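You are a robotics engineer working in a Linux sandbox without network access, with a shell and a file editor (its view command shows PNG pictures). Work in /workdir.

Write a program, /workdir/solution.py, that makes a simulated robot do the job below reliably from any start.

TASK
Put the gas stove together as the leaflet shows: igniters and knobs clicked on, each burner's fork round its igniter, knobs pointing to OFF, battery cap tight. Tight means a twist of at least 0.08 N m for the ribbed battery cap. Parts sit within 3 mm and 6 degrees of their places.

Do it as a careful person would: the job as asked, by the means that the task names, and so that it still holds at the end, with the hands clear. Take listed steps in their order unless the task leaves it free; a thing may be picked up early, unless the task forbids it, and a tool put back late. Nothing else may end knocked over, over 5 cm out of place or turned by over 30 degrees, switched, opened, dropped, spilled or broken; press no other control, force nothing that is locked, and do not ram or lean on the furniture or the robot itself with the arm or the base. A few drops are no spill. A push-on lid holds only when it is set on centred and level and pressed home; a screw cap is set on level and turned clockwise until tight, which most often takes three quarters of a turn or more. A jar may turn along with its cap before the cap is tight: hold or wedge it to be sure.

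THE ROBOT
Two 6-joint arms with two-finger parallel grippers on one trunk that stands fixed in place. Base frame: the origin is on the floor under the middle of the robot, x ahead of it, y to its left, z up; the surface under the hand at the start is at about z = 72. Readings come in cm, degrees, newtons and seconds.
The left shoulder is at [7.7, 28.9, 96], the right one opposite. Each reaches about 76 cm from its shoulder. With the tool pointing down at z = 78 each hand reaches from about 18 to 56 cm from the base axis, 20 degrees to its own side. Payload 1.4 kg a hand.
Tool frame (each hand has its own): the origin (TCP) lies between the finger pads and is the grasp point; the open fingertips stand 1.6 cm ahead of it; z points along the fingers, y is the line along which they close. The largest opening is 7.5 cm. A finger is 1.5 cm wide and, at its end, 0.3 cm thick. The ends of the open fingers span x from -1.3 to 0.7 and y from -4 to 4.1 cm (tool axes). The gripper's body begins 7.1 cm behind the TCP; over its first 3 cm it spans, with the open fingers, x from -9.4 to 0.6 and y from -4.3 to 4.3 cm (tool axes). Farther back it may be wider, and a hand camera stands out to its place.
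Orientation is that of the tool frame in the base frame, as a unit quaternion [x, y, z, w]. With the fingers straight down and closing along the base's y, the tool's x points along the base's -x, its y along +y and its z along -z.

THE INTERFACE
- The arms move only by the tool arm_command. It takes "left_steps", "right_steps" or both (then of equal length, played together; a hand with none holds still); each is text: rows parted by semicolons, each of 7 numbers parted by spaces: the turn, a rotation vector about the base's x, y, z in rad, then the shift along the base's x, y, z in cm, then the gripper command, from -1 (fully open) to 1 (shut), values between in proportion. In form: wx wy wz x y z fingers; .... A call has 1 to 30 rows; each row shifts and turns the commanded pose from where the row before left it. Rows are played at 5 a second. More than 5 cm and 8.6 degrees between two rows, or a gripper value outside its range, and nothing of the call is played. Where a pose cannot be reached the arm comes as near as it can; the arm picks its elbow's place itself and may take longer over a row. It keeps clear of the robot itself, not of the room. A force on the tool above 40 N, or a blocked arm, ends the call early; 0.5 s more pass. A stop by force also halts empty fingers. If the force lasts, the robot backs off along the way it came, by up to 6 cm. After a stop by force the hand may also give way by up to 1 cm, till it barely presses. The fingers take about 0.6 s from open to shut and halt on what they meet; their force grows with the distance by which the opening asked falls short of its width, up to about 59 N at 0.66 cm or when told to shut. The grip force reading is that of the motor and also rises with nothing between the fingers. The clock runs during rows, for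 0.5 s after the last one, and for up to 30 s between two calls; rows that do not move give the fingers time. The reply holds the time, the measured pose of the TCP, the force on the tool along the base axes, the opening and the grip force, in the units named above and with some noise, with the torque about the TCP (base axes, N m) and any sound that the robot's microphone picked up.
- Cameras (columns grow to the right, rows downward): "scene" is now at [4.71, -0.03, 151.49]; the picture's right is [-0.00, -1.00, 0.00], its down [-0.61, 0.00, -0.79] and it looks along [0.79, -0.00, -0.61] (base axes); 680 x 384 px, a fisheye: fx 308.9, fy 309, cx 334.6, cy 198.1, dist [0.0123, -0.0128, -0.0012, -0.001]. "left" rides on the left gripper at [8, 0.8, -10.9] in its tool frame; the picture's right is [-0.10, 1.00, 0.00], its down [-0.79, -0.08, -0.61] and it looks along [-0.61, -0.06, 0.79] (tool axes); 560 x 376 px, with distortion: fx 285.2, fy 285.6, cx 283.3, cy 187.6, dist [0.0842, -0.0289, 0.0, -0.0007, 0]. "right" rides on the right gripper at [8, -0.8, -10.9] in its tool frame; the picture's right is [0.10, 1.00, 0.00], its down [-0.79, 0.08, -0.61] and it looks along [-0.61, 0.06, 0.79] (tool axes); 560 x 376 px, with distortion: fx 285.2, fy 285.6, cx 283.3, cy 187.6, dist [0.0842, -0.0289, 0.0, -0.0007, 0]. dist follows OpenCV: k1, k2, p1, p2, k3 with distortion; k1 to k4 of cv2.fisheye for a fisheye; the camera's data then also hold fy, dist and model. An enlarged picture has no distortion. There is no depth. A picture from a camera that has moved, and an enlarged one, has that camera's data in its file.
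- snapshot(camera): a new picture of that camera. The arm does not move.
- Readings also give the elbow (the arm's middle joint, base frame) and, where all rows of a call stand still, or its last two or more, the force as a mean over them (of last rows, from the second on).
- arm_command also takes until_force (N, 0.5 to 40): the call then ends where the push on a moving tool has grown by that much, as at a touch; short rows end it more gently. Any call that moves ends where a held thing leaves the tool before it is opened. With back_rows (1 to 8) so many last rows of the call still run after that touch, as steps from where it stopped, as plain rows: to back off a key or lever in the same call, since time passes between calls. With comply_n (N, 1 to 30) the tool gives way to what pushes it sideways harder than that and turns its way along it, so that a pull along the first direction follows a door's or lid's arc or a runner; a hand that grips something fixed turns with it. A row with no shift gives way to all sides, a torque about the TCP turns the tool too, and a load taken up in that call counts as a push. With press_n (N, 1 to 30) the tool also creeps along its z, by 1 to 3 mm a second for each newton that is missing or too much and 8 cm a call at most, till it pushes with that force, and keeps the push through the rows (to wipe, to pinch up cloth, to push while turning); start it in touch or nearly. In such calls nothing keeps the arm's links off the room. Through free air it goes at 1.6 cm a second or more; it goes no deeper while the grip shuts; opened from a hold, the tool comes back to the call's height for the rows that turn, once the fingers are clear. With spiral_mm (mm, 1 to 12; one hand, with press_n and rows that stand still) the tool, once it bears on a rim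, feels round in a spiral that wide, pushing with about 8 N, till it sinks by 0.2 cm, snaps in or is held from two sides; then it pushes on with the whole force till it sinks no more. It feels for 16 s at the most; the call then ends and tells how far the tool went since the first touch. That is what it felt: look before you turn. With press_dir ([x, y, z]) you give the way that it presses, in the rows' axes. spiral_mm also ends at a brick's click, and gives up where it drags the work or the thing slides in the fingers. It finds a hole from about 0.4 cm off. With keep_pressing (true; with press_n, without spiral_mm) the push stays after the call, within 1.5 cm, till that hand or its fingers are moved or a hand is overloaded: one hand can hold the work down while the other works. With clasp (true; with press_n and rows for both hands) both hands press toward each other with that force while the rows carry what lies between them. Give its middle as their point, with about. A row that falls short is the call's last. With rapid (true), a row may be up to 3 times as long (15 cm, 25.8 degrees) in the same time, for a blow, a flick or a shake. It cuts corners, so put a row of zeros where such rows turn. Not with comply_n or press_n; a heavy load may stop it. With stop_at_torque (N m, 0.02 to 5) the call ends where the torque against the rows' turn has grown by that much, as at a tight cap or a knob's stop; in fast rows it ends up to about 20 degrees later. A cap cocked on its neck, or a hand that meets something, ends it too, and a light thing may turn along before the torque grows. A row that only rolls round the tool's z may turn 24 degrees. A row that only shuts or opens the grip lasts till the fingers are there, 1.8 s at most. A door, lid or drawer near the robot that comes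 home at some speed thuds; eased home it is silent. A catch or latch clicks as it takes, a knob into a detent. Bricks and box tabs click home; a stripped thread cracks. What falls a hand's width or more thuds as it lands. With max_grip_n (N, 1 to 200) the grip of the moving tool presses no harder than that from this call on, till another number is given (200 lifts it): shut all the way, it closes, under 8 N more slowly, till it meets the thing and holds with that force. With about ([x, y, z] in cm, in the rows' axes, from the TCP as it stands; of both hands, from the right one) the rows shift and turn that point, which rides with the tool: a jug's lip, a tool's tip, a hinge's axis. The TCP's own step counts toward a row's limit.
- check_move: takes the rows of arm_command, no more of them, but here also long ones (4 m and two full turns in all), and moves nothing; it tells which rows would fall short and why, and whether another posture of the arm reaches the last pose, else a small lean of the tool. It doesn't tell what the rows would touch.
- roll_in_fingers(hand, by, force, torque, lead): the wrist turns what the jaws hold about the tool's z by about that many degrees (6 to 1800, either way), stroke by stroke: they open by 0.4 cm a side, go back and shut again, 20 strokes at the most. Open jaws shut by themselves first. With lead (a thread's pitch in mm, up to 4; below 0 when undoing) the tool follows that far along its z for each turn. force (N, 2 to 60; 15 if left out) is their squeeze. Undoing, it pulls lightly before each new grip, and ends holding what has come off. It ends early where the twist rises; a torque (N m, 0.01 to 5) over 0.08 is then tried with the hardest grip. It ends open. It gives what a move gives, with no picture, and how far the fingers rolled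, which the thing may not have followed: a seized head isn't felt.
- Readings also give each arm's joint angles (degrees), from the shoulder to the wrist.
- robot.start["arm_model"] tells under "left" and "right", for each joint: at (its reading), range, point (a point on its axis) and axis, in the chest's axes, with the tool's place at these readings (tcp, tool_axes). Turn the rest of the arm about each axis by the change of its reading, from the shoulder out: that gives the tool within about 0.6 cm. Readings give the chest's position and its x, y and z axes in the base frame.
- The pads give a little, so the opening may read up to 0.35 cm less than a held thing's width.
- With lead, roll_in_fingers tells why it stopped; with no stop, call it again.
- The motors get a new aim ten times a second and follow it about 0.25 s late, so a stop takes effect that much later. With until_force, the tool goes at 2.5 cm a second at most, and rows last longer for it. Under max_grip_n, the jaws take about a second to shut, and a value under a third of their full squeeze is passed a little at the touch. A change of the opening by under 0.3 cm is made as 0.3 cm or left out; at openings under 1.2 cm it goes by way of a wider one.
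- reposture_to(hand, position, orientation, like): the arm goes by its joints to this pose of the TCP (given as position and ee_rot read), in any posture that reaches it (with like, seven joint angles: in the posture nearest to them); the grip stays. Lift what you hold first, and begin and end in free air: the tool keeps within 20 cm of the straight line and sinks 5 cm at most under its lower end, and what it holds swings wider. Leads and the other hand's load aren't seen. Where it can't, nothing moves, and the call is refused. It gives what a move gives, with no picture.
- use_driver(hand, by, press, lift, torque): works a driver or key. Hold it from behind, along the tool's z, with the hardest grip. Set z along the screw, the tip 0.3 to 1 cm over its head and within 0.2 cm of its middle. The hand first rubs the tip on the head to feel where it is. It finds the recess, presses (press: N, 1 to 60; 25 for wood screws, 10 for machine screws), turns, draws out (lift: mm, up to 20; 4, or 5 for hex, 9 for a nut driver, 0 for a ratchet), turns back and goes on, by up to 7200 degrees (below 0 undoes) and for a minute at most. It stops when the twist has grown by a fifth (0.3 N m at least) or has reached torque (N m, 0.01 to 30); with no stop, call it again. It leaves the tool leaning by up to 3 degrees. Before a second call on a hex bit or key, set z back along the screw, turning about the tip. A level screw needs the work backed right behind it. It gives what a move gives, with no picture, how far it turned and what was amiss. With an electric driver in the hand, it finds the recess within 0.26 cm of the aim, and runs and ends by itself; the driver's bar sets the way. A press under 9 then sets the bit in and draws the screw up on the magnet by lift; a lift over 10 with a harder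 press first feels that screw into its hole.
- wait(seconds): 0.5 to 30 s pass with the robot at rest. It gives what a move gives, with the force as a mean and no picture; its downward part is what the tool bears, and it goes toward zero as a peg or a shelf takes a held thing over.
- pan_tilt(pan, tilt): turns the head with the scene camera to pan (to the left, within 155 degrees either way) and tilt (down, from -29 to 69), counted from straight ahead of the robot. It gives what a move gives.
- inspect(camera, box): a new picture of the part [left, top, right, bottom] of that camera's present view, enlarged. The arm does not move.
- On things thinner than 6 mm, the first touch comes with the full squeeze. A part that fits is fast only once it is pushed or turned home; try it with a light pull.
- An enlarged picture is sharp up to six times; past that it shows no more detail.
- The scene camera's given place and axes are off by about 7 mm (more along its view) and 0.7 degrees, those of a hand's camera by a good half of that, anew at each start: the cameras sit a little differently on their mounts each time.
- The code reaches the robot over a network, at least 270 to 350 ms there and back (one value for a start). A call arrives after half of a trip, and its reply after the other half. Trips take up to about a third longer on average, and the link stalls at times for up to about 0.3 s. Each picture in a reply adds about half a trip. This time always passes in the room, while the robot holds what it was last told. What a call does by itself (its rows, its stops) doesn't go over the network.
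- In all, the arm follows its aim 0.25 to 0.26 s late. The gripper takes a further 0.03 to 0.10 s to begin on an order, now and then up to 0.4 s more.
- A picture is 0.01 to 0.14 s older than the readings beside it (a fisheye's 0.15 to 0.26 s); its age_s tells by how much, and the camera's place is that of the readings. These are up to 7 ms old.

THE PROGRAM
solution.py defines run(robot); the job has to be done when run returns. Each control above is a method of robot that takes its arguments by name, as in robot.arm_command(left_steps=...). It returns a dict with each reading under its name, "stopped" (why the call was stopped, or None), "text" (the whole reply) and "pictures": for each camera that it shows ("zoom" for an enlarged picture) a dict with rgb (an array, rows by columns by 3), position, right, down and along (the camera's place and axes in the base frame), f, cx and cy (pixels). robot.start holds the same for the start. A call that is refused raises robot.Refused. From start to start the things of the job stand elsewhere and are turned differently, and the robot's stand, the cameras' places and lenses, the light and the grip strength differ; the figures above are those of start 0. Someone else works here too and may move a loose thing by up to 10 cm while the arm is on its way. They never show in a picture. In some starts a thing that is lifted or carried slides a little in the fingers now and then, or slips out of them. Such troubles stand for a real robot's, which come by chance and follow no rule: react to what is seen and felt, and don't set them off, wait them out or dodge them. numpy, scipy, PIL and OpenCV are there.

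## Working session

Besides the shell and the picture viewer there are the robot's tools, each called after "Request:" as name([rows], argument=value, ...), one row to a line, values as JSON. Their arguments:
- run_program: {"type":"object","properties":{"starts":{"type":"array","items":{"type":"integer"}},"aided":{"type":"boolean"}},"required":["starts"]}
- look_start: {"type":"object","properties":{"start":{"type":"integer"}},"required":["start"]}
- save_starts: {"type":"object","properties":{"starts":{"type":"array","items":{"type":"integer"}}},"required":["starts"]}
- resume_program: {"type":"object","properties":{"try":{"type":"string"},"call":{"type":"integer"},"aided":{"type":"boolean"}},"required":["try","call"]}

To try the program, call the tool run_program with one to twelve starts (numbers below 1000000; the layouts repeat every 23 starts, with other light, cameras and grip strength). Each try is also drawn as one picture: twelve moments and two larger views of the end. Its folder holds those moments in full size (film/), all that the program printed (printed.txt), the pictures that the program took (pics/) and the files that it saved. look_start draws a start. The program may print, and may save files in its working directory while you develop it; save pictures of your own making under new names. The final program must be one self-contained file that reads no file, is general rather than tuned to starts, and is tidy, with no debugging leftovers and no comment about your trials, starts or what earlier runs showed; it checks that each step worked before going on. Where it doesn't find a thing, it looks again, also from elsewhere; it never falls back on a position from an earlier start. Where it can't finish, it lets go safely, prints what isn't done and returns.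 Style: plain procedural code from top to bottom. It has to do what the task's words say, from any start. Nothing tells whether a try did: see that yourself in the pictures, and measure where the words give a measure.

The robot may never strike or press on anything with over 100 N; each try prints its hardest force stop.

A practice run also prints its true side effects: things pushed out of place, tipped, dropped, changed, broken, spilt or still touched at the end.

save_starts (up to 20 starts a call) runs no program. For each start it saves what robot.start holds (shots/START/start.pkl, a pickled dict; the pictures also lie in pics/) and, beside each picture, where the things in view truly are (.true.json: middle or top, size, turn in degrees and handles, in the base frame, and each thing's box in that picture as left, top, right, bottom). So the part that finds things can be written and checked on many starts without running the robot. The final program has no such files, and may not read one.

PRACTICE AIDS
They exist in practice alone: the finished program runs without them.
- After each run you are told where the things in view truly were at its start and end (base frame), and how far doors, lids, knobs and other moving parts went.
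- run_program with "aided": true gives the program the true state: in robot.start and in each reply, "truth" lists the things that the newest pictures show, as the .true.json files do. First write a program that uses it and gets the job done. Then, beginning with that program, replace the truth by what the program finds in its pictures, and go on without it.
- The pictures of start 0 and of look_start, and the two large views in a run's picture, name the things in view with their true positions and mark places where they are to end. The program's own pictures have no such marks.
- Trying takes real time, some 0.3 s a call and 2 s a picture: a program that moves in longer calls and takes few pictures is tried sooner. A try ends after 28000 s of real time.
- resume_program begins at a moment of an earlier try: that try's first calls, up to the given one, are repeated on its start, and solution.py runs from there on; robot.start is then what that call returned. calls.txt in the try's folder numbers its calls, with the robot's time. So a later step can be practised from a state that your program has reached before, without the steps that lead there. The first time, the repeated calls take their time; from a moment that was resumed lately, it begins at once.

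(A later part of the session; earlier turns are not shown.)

```bash
cd /workdir; cat src/a_base.py src/b_shape.py src/c_parts.py
```

```text
"""Assemble the gas stove in the order of its leaflet. Lengths are in cm and angles in degrees."""
from itertools import product

import cv2
import numpy as np
from scipy.spatial.transform import Rotation

UP = np.array([0., 0., 1.])
TABLE = 72.
SIDE = {'left': 1, 'right': -1}


class Setback(Exception):
    """A step did not go as it should."""


# ---------------------------------------------------------------- frames

def turn(vector):
    return Rotation.from_rotvec(np.radians(vector)).as_matrix()


def turn_of(R):
    return np.degrees(Rotation.from_matrix(R).as_rotvec())


def frame(position=(0, 0, 0), R=np.eye(3)):
    T = np.eye(4)
    T[:3, :3], T[:3, 3] = R, position
    return T


def upright(position, yaw=0.):
    return frame(position, turn(UP * yaw))


def raised(T, rise):
    return frame(UP * rise) @ T


def inverse(T):
    return frame(-T[:3, :3].T @ T[:3, 3], T[:3, :3].T)


def apply(T, points):
    return np.asarray(points, float) @ T[:3, :3].T + T[:3, 3]


def twist(x, pivot=np.zeros(3)):
    """The motion that turns by x[:3] about the pivot and shifts by x[3:]."""
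    R = turn(x[:3])
    return frame(pivot - R @ pivot + x[3:], R)


def twist_of(T, pivot=np.zeros(3)):
    return np.r_[turn_of(T[:3, :3]), apply(T, pivot) - pivot]


def yaw_of(T):
    return np.degrees(np.arctan2(T[1, 0], T[0, 0]))


def lean_of(T):
    return np.degrees(np.arccos(np.clip(T[2, 2], -1, 1)))


def fallen(T):
    return lean_of(T) > 30


def wrap(angle, period=360):
    return (angle + period / 2) % period - period / 2


def length(vector):
    return np.linalg.norm(vector, axis=-1)


def spread(*deviations):
    return np.diag(np.square(np.array(deviations, float)))


# ---------------------------------------------------------------- shapes

GRAIN = .02


def raster(polygon):
    """A polygon as a bitmap, slightly shrunk so that its own edges never hide behind it."""
    polygon = np.array(polygon, float)
    corner = polygon.min(0) - .2
    cells = np.round((polygon - corner) / GRAIN).astype(np.int32)
    bitmap = np.zeros(cells.max(0)[::-1] + 10, np.uint8)
    cv2.fillPoly(bitmap, [cells], 1)
    return corner, cv2.erode(bitmap, np.ones((5, 5))) > 0


def make_shape(colour, radius, height, profile=None, plates=(), rings=(), walls=(), lines=(), period=0, axes=((0, 0),)):
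    """profile: (r, z) polygon turned about each of the axes; plates: ((a, z) polygon, half thickness, yaw, offset).
    rings (x, y, r, z, side), walls (x, y, r, z0, z1) and lines (start, end, side) are the edges that pictures show.
    A side of 1 or -1 keeps an edge only where it faces toward or away from an eye above it. Of a black shape
    only the outline shows, and its painted lines, whose side is None."""
    step = np.clip(radius / 14, .12, .5)
    points, tangents, sides = [], [], []
    for x, y, r, z, side in rings:
        a = np.linspace(0, 2 * np.pi, max(20, int(2 * np.pi * r / step)), endpoint=False)
        points.append(np.c_[x + r * np.cos(a), y + r * np.sin(a), z + 0 * a])
        tangents.append(np.c_[-np.sin(a), np.cos(a), 0 * a])
        sides += [side] * len(a)
    for start, end, side in lines:
        along = np.subtract(end, start)
        count = max(2, int(length(along) / step))
        points.append(start + np.outer((np.arange(count) + .5) / count, along))
        tangents.append(np.tile(along / length(along), (count, 1)))
        sides += [side] * count
    return dict(colour=colour, radius=radius, height=height, period=period, walls=walls, axes=axes,
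                points=np.vstack(points), tangents=np.vstack(tangents),
                sides=np.array([side or 0 for side in sides]), painted=np.array([side is None for side in sides]),
                profile=profile and raster(profile),
                plates=[(raster(polygon), half, turn(UP * yaw), offset) for polygon, half, yaw, offset in plates])


def lookup(bitmap, a, z):
    corner, cells = bitmap
    return cells[np.clip(((z - corner[1]) / GRAIN + .5).astype(int), 0, cells.shape[0] - 1),
                 np.clip(((a - corner[0]) / GRAIN + .5).astype(int), 0, cells.shape[1] - 1)]


def inside(shape, points):
    hit = (points[..., 2] > 0) & (points[..., 2] < shape['height']) & (length(points[..., :2]) < shape['radius'] + 2)
    near = points[hit]
    solid = np.zeros(len(near), bool)
    for axis in shape['axes'] if shape['profile'] else ():
        solid |= lookup(shape['profile'], length(near[:, :2] - axis), near[:, 2])
    for bitmap, half, R, offset in shape['plates']:
        local = near @ R
        solid |= (np.abs(local[:, 1] - offset) < half - .04) & lookup(bitmap, local[:, 0], local[:, 2])
    hit[hit] = solid
    return hit


def blocked(shape, points, eye, sense=1):
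    """Whether the shape lies between the points and the eye (sense 1) or behind the points (sense -1)."""
    rays = eye - points
    rays *= sense / length(rays)[:, None]
    steps = np.r_[np.arange(.12, 2, .1), np.arange(2, 17, .25)]
    return inside(shape, points[:, None] + steps[:, None] * rays[:, None]).any(1)


def edges(shape, eye):
    """Points and tangents of the edges that an eye sees, in the shape's frame."""
    away = (eye - shape['points'])[:, :2]
    facing = np.sum(np.cross(shape['tangents'], UP)[:, :2] * away, 1) / length(away) * np.sign(eye[2] - shape['points'][:, 2])
    keep = (shape['sides'] == 0) | (shape['sides'] * facing > .15)
    points, tangents = [shape['points'][keep]], [shape['tangents'][keep]]
    for x, y, r, z0, z1 in shape['walls']:
        away = eye[:2] - (x, y)
        z = np.linspace(z0, z1, max(2, int((z1 - z0) / .12)) + 2)[1:-1]
        for sense in (1, -1):
            a = np.arctan2(away[1], away[0]) + sense * np.arccos(min(1, r / length(away)))
            points.append(np.c_[x + r * np.cos(a) + 0 * z, y + r * np.sin(a) + 0 * z, z])
            tangents.append(np.tile(UP, (len(z), 1)))
    points, tangents = np.vstack(points), np.vstack(tangents)
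    seen = ~blocked(shape, points, eye)
    if shape['colour'] == 'black':
        painted = np.r_[shape['painted'][keep], np.zeros(len(points) - keep.sum(), bool)]
        seen &= painted | ~blocked(shape, points, eye, -1)
    return points[seen], tangents[seen]


def centred(*items):
    return [(0, 0, *item) for item in items]


def box(a0, a1, z0, z1):
    return [(a0, z0), (a1, z0), (a1, z1), (a0, z1)]


def path(corners, side=0):
    return [(start, end, side) for start, end in zip(corners, corners[1:])]


def plate_edges(outline, half, yaw):
    lines = [line for y in (half, -half) for line in path([(a, y, z) for a, z in outline])]
    lines += [((a, -half, z), (a, half, z), 0) for a, z in outline[1:-1]]
    return [(turn(UP * yaw) @ start, turn(UP * yaw) @ end, side) for start, end, side in lines]


# The stove's frame: x to its right, y to its back, the origin on the table under its middle.
TOP, BURNER_X, BURNER_Y, PANEL_Y, FOOT = 6.2, 10., 3.72, -8.088, 5.55
IGNITER_Y = {-1: BURNER_Y - 3.76, 1: BURNER_Y - 3.165}


def stove_shape():
    rings = [(0, PANEL_Y, 1.035, TOP, 1), (0, PANEL_Y, 1.035, TOP + .74, -1)]
    walls = [(0, PANEL_Y, 1.035, TOP + .1, TOP + .64)]
    for side in (-1, 1):
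        x, y = side * BURNER_X, BURNER_Y
        rings += [(x, y, 5.966, TOP, 0), (x, y, 5.966, 3.2, -1), (x, y, 1.613, 5.155, 0), (x, y, .955, 5.005, 0),
                  (x, IGNITER_Y[side], .807, 4.765, 0), (x, IGNITER_Y[side], .34, 4.665, 0),
                  (x, PANEL_Y, 1.455, TOP + .71, -1)]
        walls.append((x, PANEL_Y, .3, TOP + .9, TOP + 1.6))
        for foot in [(x + a, y + b, .778) for a in (-FOOT, FOOT) for b in (-FOOT, FOOT)]:
            rings += [(*foot, TOP, 1), (*foot, TOP + .455, -1)]
            walls.append((*foot, TOP + .05, TOP + .4))
    rim = path([(20.39, -12, 6.1), (20.39, 12, 6.1)], -1) + path([(19, 13, 6.1), (-19, 13, 6.1)], -1)
    rim += path([(-20.39, 12, 6.1), (-20.39, -12, 6.1)], -1)
    well = [(0, 0), (9.2, 0), (9.2, TOP), (5.97, TOP), (5.97, 3.2), (1.61, 3.2), (1.61, 5.15), (1.1, 5.15), (1.1, 3), (0, 3)]
    return make_shape('light', 23, TOP, well, [(box(-20.4, 20.4, 0, TOP), 5, 0, -8)], rings, walls, rim, 360,
                      ((-BURNER_X, BURNER_Y), (BURNER_X, BURNER_Y)))


def head_shape(r):
    tip, fork = -1.36 - r, []
    for a, b in ((.625, 1.085), (-.625, -1.085)):
        fork += path([(a, .1 - r, 2.3), (a, tip, 2.3), (a, tip, 1.58), (b, tip, 1.58), (b, tip, 2.3), (b, .3 - r, 2.3)])
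        fork += path([(a, tip, 2.3), (b, tip, 2.3)])
    profile = [(.93, 0), (1.5, 0), (1.5, 1.5), (r, 1.5), (r, 2.3), (r - .78, 2.3), (r - .78, 2.68), (r - .88, 2.8),
               (r - 1.165, 2.8), (r - 1.165, 2.3), (.93, 2.3)]
    rings = centred((r, 2.3, 0), (r, 1.5, 1), (1.5, 0, 1), (r - 1.165, 2.8, 0), (.93, 2.3, 0), (r - .78, 2.3, 1))
    return make_shape('light', r, 2.8, profile, [(box(r - .3, -tip, 1.58, 2.3), .23, -90, y) for y in (.855, -.855)],
                      rings, centred((r, 1.5, 2.3), (1.5, 0, 1.5)), fork, 360)


def flame_ring_shape(r):
    return make_shape('brass', r, 1.3, box(r - .57, r, 0, 1.3), walls=centred((r, 0, 1.26)),
                      rings=centred((r - .04, 1.3, -1), (r, 1.26, 1), (r, 0, 1), (r - .56, 1.3, 1), (r - .57, 0, -1)))


def cap_shape(r):
    return make_shape('black', r, 1.5, [(0, 0), (r - .9, 0), (r - .9, .5), (r, .5), (r, 1.25), (0, 1.5)],
                      rings=centred((r, 1.25, 0), (r, .5, 0)), walls=centred((r, .5, 1.25)))


def knob_shape():
    fin = [(-1.59, .92), (-1.59, 2.6), (1.59, 2.6), (1.59, .92)]
    pointer = path([(.17, -1.5, 2.61), (.17, -.14, 2.61), (-.17, -.14, 2.61), (-.17, -1.5, 2.61)], None)
    pointer += [((x, -1.62, 1.2), (x, -1.62, 2.45), None) for x in (.17, -.17)]
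    return make_shape('black', 1.785, 2.6, box(0, 1.785, 0, .92), [(box(-1.59, 1.59, .5, 2.6), .45, 90, 0)],
                      centred((1.785, 0, 0), (1.785, .92, 0)), centred((1.785, 0, .92)),
                      plate_edges(fin, .45, 90) + pointer, 360)


def support_shape():
    prong = [(8.24, 2.38), (8.24, 4.9), (2.22, 4.9), (2.22, 4.07), (7.21, 4.07), (7.21, 2.38)]
    yaws = (45, 135, 225, 315)
    plates = [(outline, half, yaw, 0) for yaw in yaws for outline, half in ((prong, .284), (box(7.52, 8.18, 0, 2), .33))]
    return make_shape('black', 8.27, 4.9, box(7.37, 8.274, 1.75, 2.38), plates,
                      centred(*[(r, z, 0) for r in (7.37, 8.274) for z in (1.75, 2.38)]),
                      [(x, y, .39, .3, 1.75) for x in (-FOOT, FOOT) for y in (-FOOT, FOOT)],
                      [line for yaw in yaws for line in plate_edges(prong, .284, yaw)], 90)


def fingers_shape(opening):
    outline = [(-4.32, .167, -2.54), (-.84, 0, 1.48), (.47, 0, 1.56), (.47, .29, 1.56), (.47, .77, -1.1), (.47, 1.59, -3.04)]
    return make_shape('light', 1, 0, lines=[line for side in (1, -1) for line in
                                            path([(x, side * (opening / 2 + y), z) for x, y, z in outline])])


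RACK_CORNERS = [(-12.5, -2), (12.5, -2), (12.5, 2), (-12.5, 2), (-12.5, -2)]
SHAPES = {
    'stove': stove_shape(),
    'rack': make_shape('brass', 11, 2, plates=[(box(-12.5, 12.5, 0, 2), 2, 0, 0)], period=180,
                       lines=path([(*c, 1.97) for c in RACK_CORNERS]) + path([(*c, 0) for c in RACK_CORNERS], 1)),
    'igniter': make_shape('light', .5, 4.8, [(0, 0), (.3, 0), (.3, 1.03), (.5, 1.03), (.5, 3.9), (.3, 4.3), (.1, 4.3),
                                             (.1, 4.8), (0, 4.8)],
                          rings=centred((.17, .03, 1), (.518, 1.03, 1), (.3, 4.345, 0), (.1, 4.83, -1)),
                          walls=centred((.3, .25, 1.03), (.518, 1.03, 3.9), (.1, 4.4, 4.8))),
    'mixer tube': make_shape('brass', .9, 4, box(.66, .9, 0, 4), walls=centred((.9, .1, 3.9)),
                             rings=centred((.88, 3.97, -1), (.66, 4, 0), (.9, .1, 1))),
    'battery': make_shape('brass', .7, 5, box(0, .7, 0, 4.85), walls=centred((.7, 0, 4.85)),
                          rings=centred((.7, 4.85, 0), (.7, 3.2, 0), (.7, 0, 1))),
    'drip ring': make_shape('light', 6.8, 1.8, [(4.58, 0), (5.9, 0), (5.9, 1.1), (6.8, 1.1), (6.8, 1.8), (6.48, 1.8), (4.58, .3)],
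                            rings=centred((4.58, 0, -1), (4.58, .29, 0), (5.68, 1.15, -1), (6.79, 1.8, 0), (6.79, 1.09, 1))),
    'large burner head': head_shape(2.893), 'small burner head': head_shape(2.293),
    'large flame ring': flame_ring_shape(2.846), 'small flame ring': flame_ring_shape(2.246),
    'large burner cap': cap_shape(2.925), 'small burner cap': cap_shape(2.325),
    'bezel': make_shape('light', 2.3, .8, [(1.51, 0), (2.28, 0), (2.28, .72), (2.2, .8), (1.59, .8), (1.51, .72)],
                        rings=centred((2.2, .8, 0), (2.28, .72, 1), (2.28, 0, 1), (1.59, .8, 0), (1.51, .72, -1), (1.51, 0, -1))),
    'knob': knob_shape(),
    'battery cap': make_shape('black', 1.5, 2.6, [(0, 0), (1.5, 0), (1.5, 2.14), (1.31, 2.6), (0, 2.6)],
                              rings=centred((1.5, 0, 0), (1.5, 2.14, 0), (1.31, 2.6, 0), (1.15, 0, None)),
                              walls=centred((1.5, 0, 2.14))),
    'pan support': support_shape(),
}
ON_TABLE = ['rack', 'battery cap', *2 * ['drip ring', 'bezel', 'knob', 'pan support'],
            *[size + part for size in ('large ', 'small ') for part in ('burner head', 'flame ring', 'burner cap')]]
IN_RACK = [('mixer tube', (-10, 0, .6)), ('igniter', (-5, 0, 1)), ('battery', (0, 0, .6)), ('igniter', (5, 0, 1)),
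           ('mixer tube', (10, 0, .6))]
# The leans at which the parts that can fall over come to rest.
TOPPLING = {'igniter': (90,), 'mixer tube': (0, 90), 'battery': (0, 90), 'battery cap': (0, 90, 180)}
# Convex pieces of a finger: x, z, and how far its inner and outer faces lie from the jaw's plane.
FINGER_PIECES = [[(-.86, 1.5, 0, .32), (.48, 1.58, 0, .32), (.48, -1.1, 0, .8), (-4.4, -2.5, .1, 1.9), (.48, -3, 0, 1.65)],
                 [(-4.4, -2.5, .1, 1.9), (.48, -3, 0, 1.65), (-9.9, -4, 0, 2.9), (-9.9, -8, 0, 2.9), (.6, -8, 0, 2.6)],
                 [(x, z, -4, .6) for x in (-9.4, .6) for z in (-6.3, -9)]]


def handling(width, tip, rims=(), hover=1., weight=.3, grip=25, push=0, aim=.07, stop=0., steep=60, play=2.2, rests=False):
    """How a part is handled. tip: the fingertips' height over its bottom; rims: how high over its seat it meets a rim,
    and how low it must then get; hover: how high it must be to clear what it goes over; push: the force for a click;
    aim: the miss allowed; stop: how high over its seat it is let go; steep: the tool's greatest tilt;
    play: how much wider the fingers open; rests: whether the fingertips come to rest on something before they shut."""
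    return dict(width=width, tip=tip, rims=rims, hover=hover, weight=weight, grip=grip, push=push, aim=aim, stop=stop,
                steep=steep, play=play, rests=rests or not tip)


HANDLING = {
    'igniter': handling(1., 1.9, [(.97, .55)], 3., .05, 45, 16, .05),
    'mixer tube': handling(1.8, 2.3, [(1.95, 1.5)], 3.8, .15),
    'drip ring': handling(.8, .5, [(1.1, .9)], 4.8, 1.8, 200, aim=.1, stop=.6, steep=0, play=1.1),
    'large burner head': handling(5.79, 0, [(2.05, 1.6)], 3.9, .8),
    'small burner head': handling(4.59, 0, [(2.05, 1.6)], 3.9, .5),
    'large flame ring': handling(5.69, 0, [(.5, .25)], 2.4, .7),
    'small flame ring': handling(4.49, 0, [(.5, .25)], 2.4, .5),
    'large burner cap': handling(5.85, 0, [(.5, .75)], 2.4, .7, stop=.3),
    'small burner cap': handling(4.65, 0, [(.5, .75)], 2.4, .5, stop=.3),
    'bezel': handling(4.56, 0, [(.71, .35)], 2.9, .1),
    'battery': handling(1.4, 3.4, [(3.75, 3.3)], 5.6, .25, 45, stop=.7),
    'knob': handling(1., 1.13, [(.8, .46)], 2.7, .15, 45, 16, steep=30, play=1.4, rests=True),
    'battery cap': handling(3., 1., [(2., 1.6), (.65, .95)], 3.8, .1, 15, stop=.65, steep=35),
    'pan support': handling(.57, 3.8, [(.45, .23)], 3., 4.4, 200, aim=.1),
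}
# How parts are gripped that are only brought nearer.
FETCHING = {kind: part for kind, part in HANDLING.items() if not part['tip'] or kind == 'pan support'}
FETCHING.update({'knob': handling(3.57, 0, weight=.15, play=1.6), 'battery cap': handling(3., 1.4, weight=.1, grip=15)})


def seat_of(kind, side):
    """Where a part belongs in the stove's frame, on its left (side -1) or right (side 1)."""
    x = side * BURNER_X
    places = {'igniter': (x, IGNITER_Y.get(side), 3.8), 'tube': (x, BURNER_Y, 3.2), 'drip ring': (x, BURNER_Y, 5.1),
              'head': (x, BURNER_Y, 5.16), 'flame ring': (x, BURNER_Y, 7.46), 'burner cap': (x, BURNER_Y, 8.26),
              'bezel': (x, PANEL_Y, TOP), 'knob': (x, PANEL_Y, 7.1), 'battery': (0, PANEL_Y, 3.19),
              'battery cap': (0, PANEL_Y, TOP), 'support': (x, BURNER_Y, TOP)}
    return next(frame(place) for name, place in places.items() if kind.endswith(name))
```

```bash
cd /workdir; cat src/d_vision.py src/e_find.py
```

```text
# ---------------------------------------------------------------- pictures

def read_picture(data):
    R = Rotation.from_matrix(np.column_stack([data['right'], data['down'], data['along']])).as_matrix()
    rgb = np.asarray(data['rgb'], np.float32)
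    return dict(pose=frame(data['position'], R), focus=np.array([data['f'], data.get('fy', data['f'])]),
                middle=np.array([data['cx'], data['cy']]), dist=data.get('dist'), model=data.get('model'),
                rgb=cv2.GaussianBlur(rgb, (0, 0), .8), size=np.array(rgb.shape[1::-1]),
                raw=np.asarray(data['rgb'], np.uint8),  # dev
                hidden=np.zeros(rgb.shape[:2], np.uint8))


def lens(picture, points):
    """Pixels of points given in the camera's frame."""
    xy = points[..., :2] / np.maximum(points[..., 2:], 1e-2)
    r2, k = np.sum(xy * xy, -1, keepdims=True), picture['dist']
    if picture['model'] == 'fisheye':
        r = np.sqrt(r2) + 1e-9
        t2 = np.arctan(r) ** 2
        xy = xy * np.sqrt(t2) * (1 + t2 * (k[0] + t2 * (k[1] + t2 * (k[2] + t2 * k[3])))) / r
    elif picture['model'] == 'radial':
        r2, p = np.minimum(r2, 2.2), np.array([k[3], k[2]])
        xy = xy * (1 + r2 * (k[0] + r2 * (k[1] + r2 * k[4])) + 2 * np.clip(xy @ p, -.01, .01)[..., None]) + r2 * p
    return xy * picture['focus'] + picture['middle']


def project(picture, points):
    return lens(picture, apply(inverse(picture['pose']), points))


def in_view(picture, pixels):
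    cell = np.clip(pixels + .5, 0, picture['size'] - 1).astype(int)
    within = ((pixels > 3) & (pixels < picture['size'] - 4)).all(-1)
    return within & (picture['hidden'][cell[..., 1], cell[..., 0]] == 0)


def normals(picture, points, tangents):
    pixels = project(picture, points)
    along = project(picture, points + .01 * tangents) - pixels
    return pixels, along[:, ::-1] * (-1, 1) / (length(along)[:, None] + 1e-12)


def direction_of(across):
    return np.round(np.arctan2(across[:, 1], across[:, 0]) / (np.pi / 8)).astype(int) % 8


def edge_maps(picture, blur):
    """How strongly each pixel lies on an edge, for eight directions of the edge's normal."""
    if 'edges' not in picture:
        gx, gy = (cv2.Sobel(picture['rgb'], cv2.CV_32F, *order) / 8 for order in ((1, 0), (0, 1)))
        xx, xy, yy = (gx * gx).sum(2), (gx * gy).sum(2), (gy * gy).sum(2)
        strength, angle = np.sqrt(xx + yy), np.arctan2(2 * xy, xx - yy) / 2
        strength = strength / (strength + 10)
        picture['edges'] = [np.where(picture['hidden'], .06, strength * np.cos(angle - k * np.pi / 8) ** 8)
                            .astype(np.float32) for k in range(8)]
    grow = np.ones((2 * int(blur / 2 + .5) + 1,) * 2)
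    return np.array([cv2.GaussianBlur(cv2.dilate(layer, grow), (0, 0), blur * .7) for layer in picture['edges']])


def find_edges(picture, pixels, across, reach):
    """Along each normal, the offset of the best edge within reach, and whether there is one."""
    offsets = np.arange(-reach - 1, reach + 1.01, .5)
    line = (pixels[:, None] + offsets[:, None] * across[:, None]).astype(np.float32)
    colours = cv2.remap(picture['rgb'], line[..., 0], line[..., 1], cv2.INTER_CUBIC, borderMode=cv2.BORDER_REPLICATE)
    slope = length(colours[:, 2:] - colours[:, :-2])
    before, here, after = slope[:, :-2], slope[:, 1:-1], slope[:, 2:]
    offsets = offsets[2:-2]
    merit = np.where((here > before) & (here >= after), here * np.exp(-.5 * (offsets / (.6 * reach)) ** 2), 0)
    best = np.arange(len(pixels)), merit.argmax(1)
    fine = .25 * (before - after)[best] / np.minimum((before - 2 * here + after)[best], -1e-6)
    return offsets[best[1]] + np.clip(fine, -.5, .5), (merit[best] > 2.5) & in_view(picture, pixels)


def visible_edges(picture, shape, T, others):
    eye = picture['pose'][:3, 3]
    points, tangents = edges(shape, apply(inverse(T), eye))
    points, tangents = apply(T, points), tangents @ T[:3, :3].T
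    seen = apply(inverse(picture['pose']), points)[:, 2] > 3
    for other, place in others:
        seen &= ~blocked(other, apply(inverse(place), points), apply(inverse(place), eye))
    return points[seen], tangents[seen]


def search_pose(picture, points, tangents, doubt, pivot):
    """The motion, drawn from the doubt and narrowed in rounds, that best lays the points on the picture's edges."""
    random = np.random.default_rng(0)
    pixels, across = normals(picture, points, tangents)
    keep = np.flatnonzero((np.abs(pixels - picture['size'] / 2) < picture['size'] * .6).all(1))
    if len(keep) < 12:
        return np.zeros(6)
    keep = random.permutation(keep)[:220]
    layer = direction_of(across[keep])
    root, weight, view = np.linalg.cholesky(doubt).T, np.linalg.inv(doubt), inverse(picture['pose'])
    tries, blur, scale = random.normal(size=(2000, 6)) @ root * 1.2, None, .4
    tries[0] = 0
    while True:
        moved = (points[keep] - pivot) @ turn(tries[:, :3]).transpose(0, 2, 1) + (pivot + tries[:, None, 3:])
        where = lens(picture, apply(view, moved))
        blur = np.clip(np.median(length(where - pixels[keep])) / 5, 2.5, 12) if blur is None else blur * .6
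        cell = np.clip(where + .5, 0, picture['size'] - 1).astype(int)
        score = edge_maps(picture, blur)[layer, cell[..., 1], cell[..., 0]]
        score = np.where((np.abs(cell - where) < 1).all(-1), score, .06).mean(1)
        best = tries[np.argsort(.002 * np.sum(tries @ weight * tries, 1) - score)[:20]]
        if blur < 1.6:
            return best[0]
        tries = np.vstack([best, np.repeat(best, 45, 0) + random.normal(size=(900, 6)) @ root * scale])
        scale *= .5


def fit_pose(picture, shape, T, doubt, others=(), pivot=None, search=True):
    """Fit a shape's pose to the picture, from T with the given covariance of twists about the pivot.
    Gives the pose, the share of its edges that the picture confirms, and the doubt that is left."""
    pivot = apply(T, UP * shape['height'] / 2) if pivot is None else pivot
    x, start = np.zeros(6), T
    if search:
        x = search_pose(picture, *visible_edges(picture, shape, T, others), doubt, pivot)
    zoom = np.clip(picture['focus'][0] / 600, 1, 1.6)
    # Blur and shading shift an outline slightly, so its size tells the distance only roughly.
    depth = np.r_[0, 0, 0, pivot - picture['pose'][:3, 3]] * .025 / max(shape['radius'], shape['height'] / 2)
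    for reach in np.array([5, 3.5, 2.5, 2.5]) * zoom:
        T = twist(x, pivot) @ start
        if reach > 3 * zoom:
            points, tangents = visible_edges(picture, shape, T, others)
            points, tangents = apply(start @ inverse(T), points), tangents @ T[:3, :3] @ start[:3, :3].T
        if len(points) < 12:
            return start, 0., doubt
        pixels, across = normals(picture, apply(twist(x, pivot), points), tangents @ turn(x[:3]).T)
        offsets, found = find_edges(picture, pixels, across, reach)
        goal = pixels + offsets[:, None] * across
        for _ in range(3):
            misses = [np.sum((project(picture, apply(twist(x + dx, pivot), points)) - goal) * across, 1)[found]
                      for dx in np.vstack([np.zeros(6), 1e-3 * np.eye(6)])]
            slopes = (np.array(misses[1:]) - misses[0]) / 1e-3
            trust = 1 / (1 + (misses[0] / (.25 * reach)) ** 2) / zoom ** 2
            information = slopes * trust @ slopes.T
            evidence = information @ x - slopes @ (trust * misses[0])
            x = np.linalg.solve(information + np.linalg.inv(doubt + np.outer(depth, depth)), evidence)
    share = np.sum(np.abs(misses[0]) < .8 * zoom) / max(in_view(picture, pixels).sum(), 25)
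    x = doubt @ np.linalg.solve(doubt + np.outer(depth, depth), x)
    information = np.linalg.solve(np.eye(6) + information @ np.outer(depth, depth), information)
    return twist(x, pivot) @ start, share, np.linalg.inv(information + np.linalg.inv(doubt))
# ---------------------------------------------------------------- finding things

def colours(picture):
    """How far each pixel looks like the table, and like light, black and brass things, judged against the table's
    own colour. What is dark and has the table's tint may be a shadow or a black thing."""
    if 'colours' not in picture:
        rgb = picture['rgb'] + 2
        green = (rgb[..., 1] > 1.1 * rgb[..., 0]) & (rgb[..., 1] > 1.05 * rgb[..., 2])
        red, light, blue = np.log(rgb / np.median(rgb[green] if green.any() else rgb[0], 0)).transpose(2, 0, 1)
        dark, tinted = light < -.8, red - light > .11
        brass = tinted & (blue - red < -.55)
        picture['colours'] = dict(table=~tinted * np.where(dark, .6, 1), black=(dark & ~brass) * np.where(tinted, 1, .7),
                                  brass=brass, light=tinted & ~dark & ~brass)
    return picture['colours']


def share_of(picture, colour, points):
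    """The share of the points that show a colour; a point out of sight counts as a third."""
    pixels = project(picture, points)
    cell = np.clip(pixels + .5, 0, picture['size'] - 1).astype(int)
    return np.where(in_view(picture, pixels), colours(picture)[colour][cell[..., 1], cell[..., 0]], .33).mean(-1)


def samples(shape):
    """Points that show a shape's colour from above, and points in the air around it."""
    if 'body' not in shape:
        reach = shape['radius'] + 1.4
        points = np.random.default_rng(0).uniform((-reach, -reach, 0), (reach, reach, shape['height']), (60000, 3))
        solid = inside(shape, points)
        upper = ~inside(shape, points + UP * .2) & (points[:, 2] > .4 * shape['height'])
        shape['body'] = points[solid & (upper | (shape['colour'] == 'black'))][:70]
        beside = [inside(shape, points + .7 * np.array([np.cos(a), np.sin(a), 0])) for a in np.arange(8) * np.pi / 4]
        shape['air'] = points[~solid & np.any(beside, 0)][:200]
    return shape['body'], shape['air']


def likeness(picture, kind, places, yaw):
    """From -1 to 1, how well the colours at these nearby places match a thing of this kind."""
    shape, R = SHAPES[kind], turn(UP * yaw)
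    body, air = samples(shape)
    eye = (picture['pose'][:3, 3] - places.mean(0)) @ R
    air = air[~blocked(shape, air, eye) & ~blocked(shape, air, eye, -1)]
    body, air = (places[:, None] + points @ R.T for points in (body, air))
    around = share_of(picture, 'table', air) - share_of(picture, shape['colour'], air)
    return share_of(picture, shape['colour'], body) + (around - 1) / 2


def table_grid(middle, reach, step):
    x, y = np.meshgrid(np.arange(-reach, reach, step), np.arange(-reach, reach, step))
    return np.c_[middle[0] + x.ravel(), middle[1] + y.ravel(), np.full(x.size, TABLE)]


def hide(picture, points, margin):
    """Leave out the part of a picture that lies within these points' outline."""
    points = apply(inverse(picture['pose']), points)
    if (points[:, 2] > 1).sum() > 2:
        hull = cv2.convexHull(np.clip(lens(picture, points[points[:, 2] > 1]), -9000, 9000).astype(np.int32))
        cv2.fillPoly(picture['hidden'], [hull], 1)
        cv2.polylines(picture['hidden'], [hull], True, 1, 2 * margin)
        picture.pop('edges', None)


def pointer_merit(picture, T):
    """Below zero unless a knob's fin is plainly brighter on the side where its pointer should be."""
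    line = np.array([(0, y, 2.6) for y in (-1.3, -.9, -.5, .5, .9, 1.3)])
    cell = np.clip(project(picture, apply(T, line)) + .5, 0, picture['size'] - 1).astype(int)
    brightness = picture['rgb'][cell[:, 1], cell[:, 0], 1]
    return np.clip(np.log((brightness[:3].mean() + 5) / (brightness[3:].mean() + 5)) - 1.2, -1, .1)


def find_fin(picture, T):
    """A knob's pose, turned so that its fin lies on the picture's edges and its pointer on a bright line."""
    poses, merits, maps = [T @ upright((0, 0, 0), yaw) for yaw in range(0, 360, 8)], [], edge_maps(picture, 2)
    for pose in poses:
        pixels, across = normals(picture, *visible_edges(picture, SHAPES['knob'], pose, ()))
        cell = np.clip(pixels + .5, 0, picture['size'] - 1).astype(int)
        merits.append(maps[direction_of(across), cell[:, 1], cell[:, 0]].mean() + pointer_merit(picture, pose) / 8)
    return poses[np.argmax(merits)]


def find_fork(picture, kind, T):
    """A burner head's pose, turned so that its fork lies on the picture's edges and on a light colour."""
    along, maps = -SHAPES[kind]['radius'] - np.linspace(.15, 1.3, 6), edge_maps(picture, 1.5)
    prongs, gaps, sides = ([(x, y, 2.3) for x in across for y in along]
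                           for across in ((-.85, .85), (-1.6, 0, 1.6), (-1.08, -.62, .62, 1.08)))
    poses, merits = [T @ upright((0, 0, 0), yaw) for yaw in range(0, 360, 3)], []
    for pose in poses:
        pixels, across = normals(picture, apply(pose, sides), pose[:3, 1])
        cell = np.clip(pixels + .5, 0, picture['size'] - 1).astype(int)
        light = share_of(picture, 'light', apply(pose, prongs)) - share_of(picture, 'light', apply(pose, gaps)) / 2
        merits.append(maps[direction_of(across), cell[:, 1], cell[:, 0]].mean() + light / 2)
    return poses[np.argmax(merits)]


def find_prongs(picture, T):
    """A pan support's pose, turned so that its prongs lie on black."""
    prongs = [(x * a, y * a, 4.5) for a in np.linspace(1.8, 4.8, 9) for x in (-1, 1) for y in (-1, 1)]
    return max((T @ upright((0, 0, 0), yaw) for yaw in sorted(range(-45, 45, 3), key=abs)),
               key=lambda pose: share_of(picture, 'black', apply(pose, prongs)))


def fit_thing(picture, kind, T, doubt, others=()):
    """As fit_pose, for a loose thing whose fork, prongs or pointer may lie another way than T has it."""
    fit = fit_pose(picture, SHAPES[kind], T, doubt, others)
    if kind.endswith(('head', 'support', 'knob')) and fit[1] > 0:
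        turned = (find_fin(picture, fit[0]) if kind == 'knob' else
                  find_fork(picture, kind, fit[0]) if kind.endswith('head') else find_prongs(picture, fit[0]))
        if abs(wrap(yaw_of(turned) - yaw_of(fit[0]))) > 5:
            again = fit_pose(picture, SHAPES[kind], upright((*turned[:2, 3], T[2, 3]), yaw_of(turned)),
                             doubt / 4 + spread(0, 0, 3, 0, 0, 0), others)
            return max(again, fit, key=lambda fit: fit[1] + pointer_merit(picture, fit[0])) if kind == 'knob' else again
    return fit


def refine(picture, kind, place, yaw):
    """The merit and the pose of a thing that stands near a place."""
    T, share, _ = fit_thing(picture, kind, upright(place, yaw), spread(.2, .2, 15, .4, .4, .1))
    return share + likeness(picture, kind, T[None, :3, 3], yaw_of(T))[0] + (kind == 'knob') * pointer_merit(picture, T), T


def patches(picture, places):
    """The places, in groups that the camera sees from about the same direction."""
    cells = np.round(places[:, :2] / (.14 * (picture['pose'][2, 3] - TABLE))) @ (1, 1000)
    return [places[cells == cell] for cell in np.unique(cells)]


def sightings(picture, kind, grid, count):
    """Likely poses of things of a kind on the table, each with its merit."""
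    shape, found = SHAPES[kind], []
    step = {'rack': 6, 'pan support': 15}.get(kind, 30)
    for yaw in np.arange(0, 180 if kind == 'knob' else shape['period'] or 1, step):
        body, air = (points @ turn(UP * yaw).T for points in samples(shape))
        places = grid[share_of(picture, shape['colour'], grid[:, None] + body[:3]) > .3]
        places = places[share_of(picture, shape['colour'], places[:, None] + body[:12]) > .5]
        places = places[share_of(picture, 'table', places[:, None] + air[:30]) > .15]
        for near in patches(picture, places):
            found += [(merit, place, yaw) for merit, place in zip(likeness(picture, kind, near, yaw), near) if merit > .4]
    chosen = []
    for merit, place, yaw in sorted(found, key=lambda item: -item[0]):
        if len(chosen) < count and all(length(place - other[:3, 3]) > shape['radius'] + 1.5 for _, other in chosen):
            chosen.append(refine(picture, kind, place, yaw))
    return chosen


def find_things(pictures, wanted, grid):
    """Poses of the wanted kinds (a list, with repeats) among the grid's places. Big things are found first
    and then left out of the pictures, so that no piece of them passes for a small thing."""
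    things, wanted = [], list(wanted)
    for least, most in ((4, 99), (2, 4), (0, 2)):
        kinds = {kind for kind in wanted if least < SHAPES[kind]['radius'] <= most}
        found = []
        for picture in pictures:
            places = grid[in_view(picture, project(picture, grid))]
            found += [(merit, kind, T) for kind in kinds
                      for merit, T in sightings(picture, kind, places, wanted.count(kind) + 1 + (most < 5))]
        for merit, kind, T in sorted(found, key=lambda item: -item[0]):
            free = all(length(T[:3, 3] - thing['pose'][:3, 3]) > 2.5 for thing in things)
            note('sighting', kind, merit, T[:3, 3], yaw_of(T), free and kind in wanted, level=2)  # dev
            if merit > 1.1 and kind in wanted and free:
                wanted.remove(kind)
                things.append(dict(kind=kind, pose=T))
                for picture in pictures:
                    hide(picture, apply(T, SHAPES[kind]['points']), 1)
    return things


def lowest(kind, T):
    return min(apply(T, SHAPES[kind]['points'])[:, 2].min(), T[2, 3])


def resting(kind, lean, yaw):
    """The pose of a part that rests with this lean, with its middle over the origin."""
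    T = frame(R=turn(UP * yaw) @ turn((0, lean, 0))) @ frame(-UP * SHAPES[kind]['height'] / 2)
    return raised(T, -lowest(kind, T))


def fallen_sightings(picture, kind, grid, others, poses, least=.5):
    """Poses, the best first, of a part that may rest in any way on the grid's places, or at one of the given poses.
    The picture must confirm at least the given share of its edges."""
    shape, maps, found = SHAPES[kind], edge_maps(picture, np.clip(picture['focus'][0] / 500, 1.2, 3)), []
    grid = grid[in_view(picture, project(picture, grid + UP))]
    for T in [resting(kind, lean, yaw) for lean in TOPPLING[kind] for yaw in range(0, 360 if lean == 90 else 1, 12)]:
        core = apply(T, np.outer((.7, .8), UP * shape['height']))
        for near in patches(picture, grid[share_of(picture, shape['colour'], grid[:, None] + core) > .6]):
            points, tangents = visible_edges(picture, shape, frame(near.mean(0)) @ T, ())
            cell = np.clip(project(picture, near[:, None] - near.mean(0) + points[::2]) + .5, 0, picture['size'] - 1).astype(int)
            merits = maps[direction_of(normals(picture, points, tangents)[1])[::2], cell[..., 1], cell[..., 0]].mean(1)
            found.append((merits.max(), frame(near[merits.argmax()]) @ T))
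    starts, chosen = list(poses), []
    for _, T in sorted(found, key=lambda item: -item[0]):
        if len(starts) < 10 and all(length((T - other)[:3, 3]) > 1.5 or T[:3, 2] @ other[:3, 2] < .9 for other in starts):
            starts.append(T)
    for start in starts:
        T, share, _ = fit_pose(picture, shape, start, spread(1, 1, 5, .3, .3, .4), others)
        merit = (share - .4 - abs(T[2, 3] - start[2, 3]) / 8) * np.sqrt(len(visible_edges(picture, shape, T, others)[0]))
        chosen += [(merit, T)] * int(share > least)
        note('fallen', kind, share, merit, apply(T, UP * shape['height'] / 2), lean_of(T), T[:2, 2], T[2, 3] - start[2, 3], level=2)  # dev
    return [T for _, T in sorted(chosen, key=lambda item: -item[0])]


def find_stove(picture):
    """The stove's rough pose: a light top with two dark wells, and free table in front and at the sides."""
    top = [(x, y, TOP) for x in (-18.5, 0, 18.5) for y in (-11.5, -4, 3.7, 11.5)] + [(x, -4, TOP) for x in (-10, 10)]
    floor = [(x + a, BURNER_Y + b, 3.2) for x in (-10, 10) for a, b in ((-3, 1), (3, 1), (-2, 3.5), (2, 3.5))]
    around = [(x, y, TOP) for x in (-22.5, 22.5) for y in (-8, 0, 10)] + [(x, -14.5, 0) for x in (-18, -14, 14, 18)]
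    grid, best = table_grid((50, 0), 80, 1.), (.5, None)
    grid = grid[share_of(picture, 'light', grid[:, None] + np.array(top)[5:7]) > .4]
    for yaw in range(-150, -29, 5):
        merit = sum(share_of(picture, colour, grid[:, None] + np.array(points) @ turn(UP * yaw).T)
                    for colour, points in (('light', top), ('black', floor), ('table', around))) / 3
        if len(grid) and merit.max() > best[0]:
            best = merit.max(), upright(grid[merit > merit.max() - .01].mean(0), yaw)
    return best[1]
```

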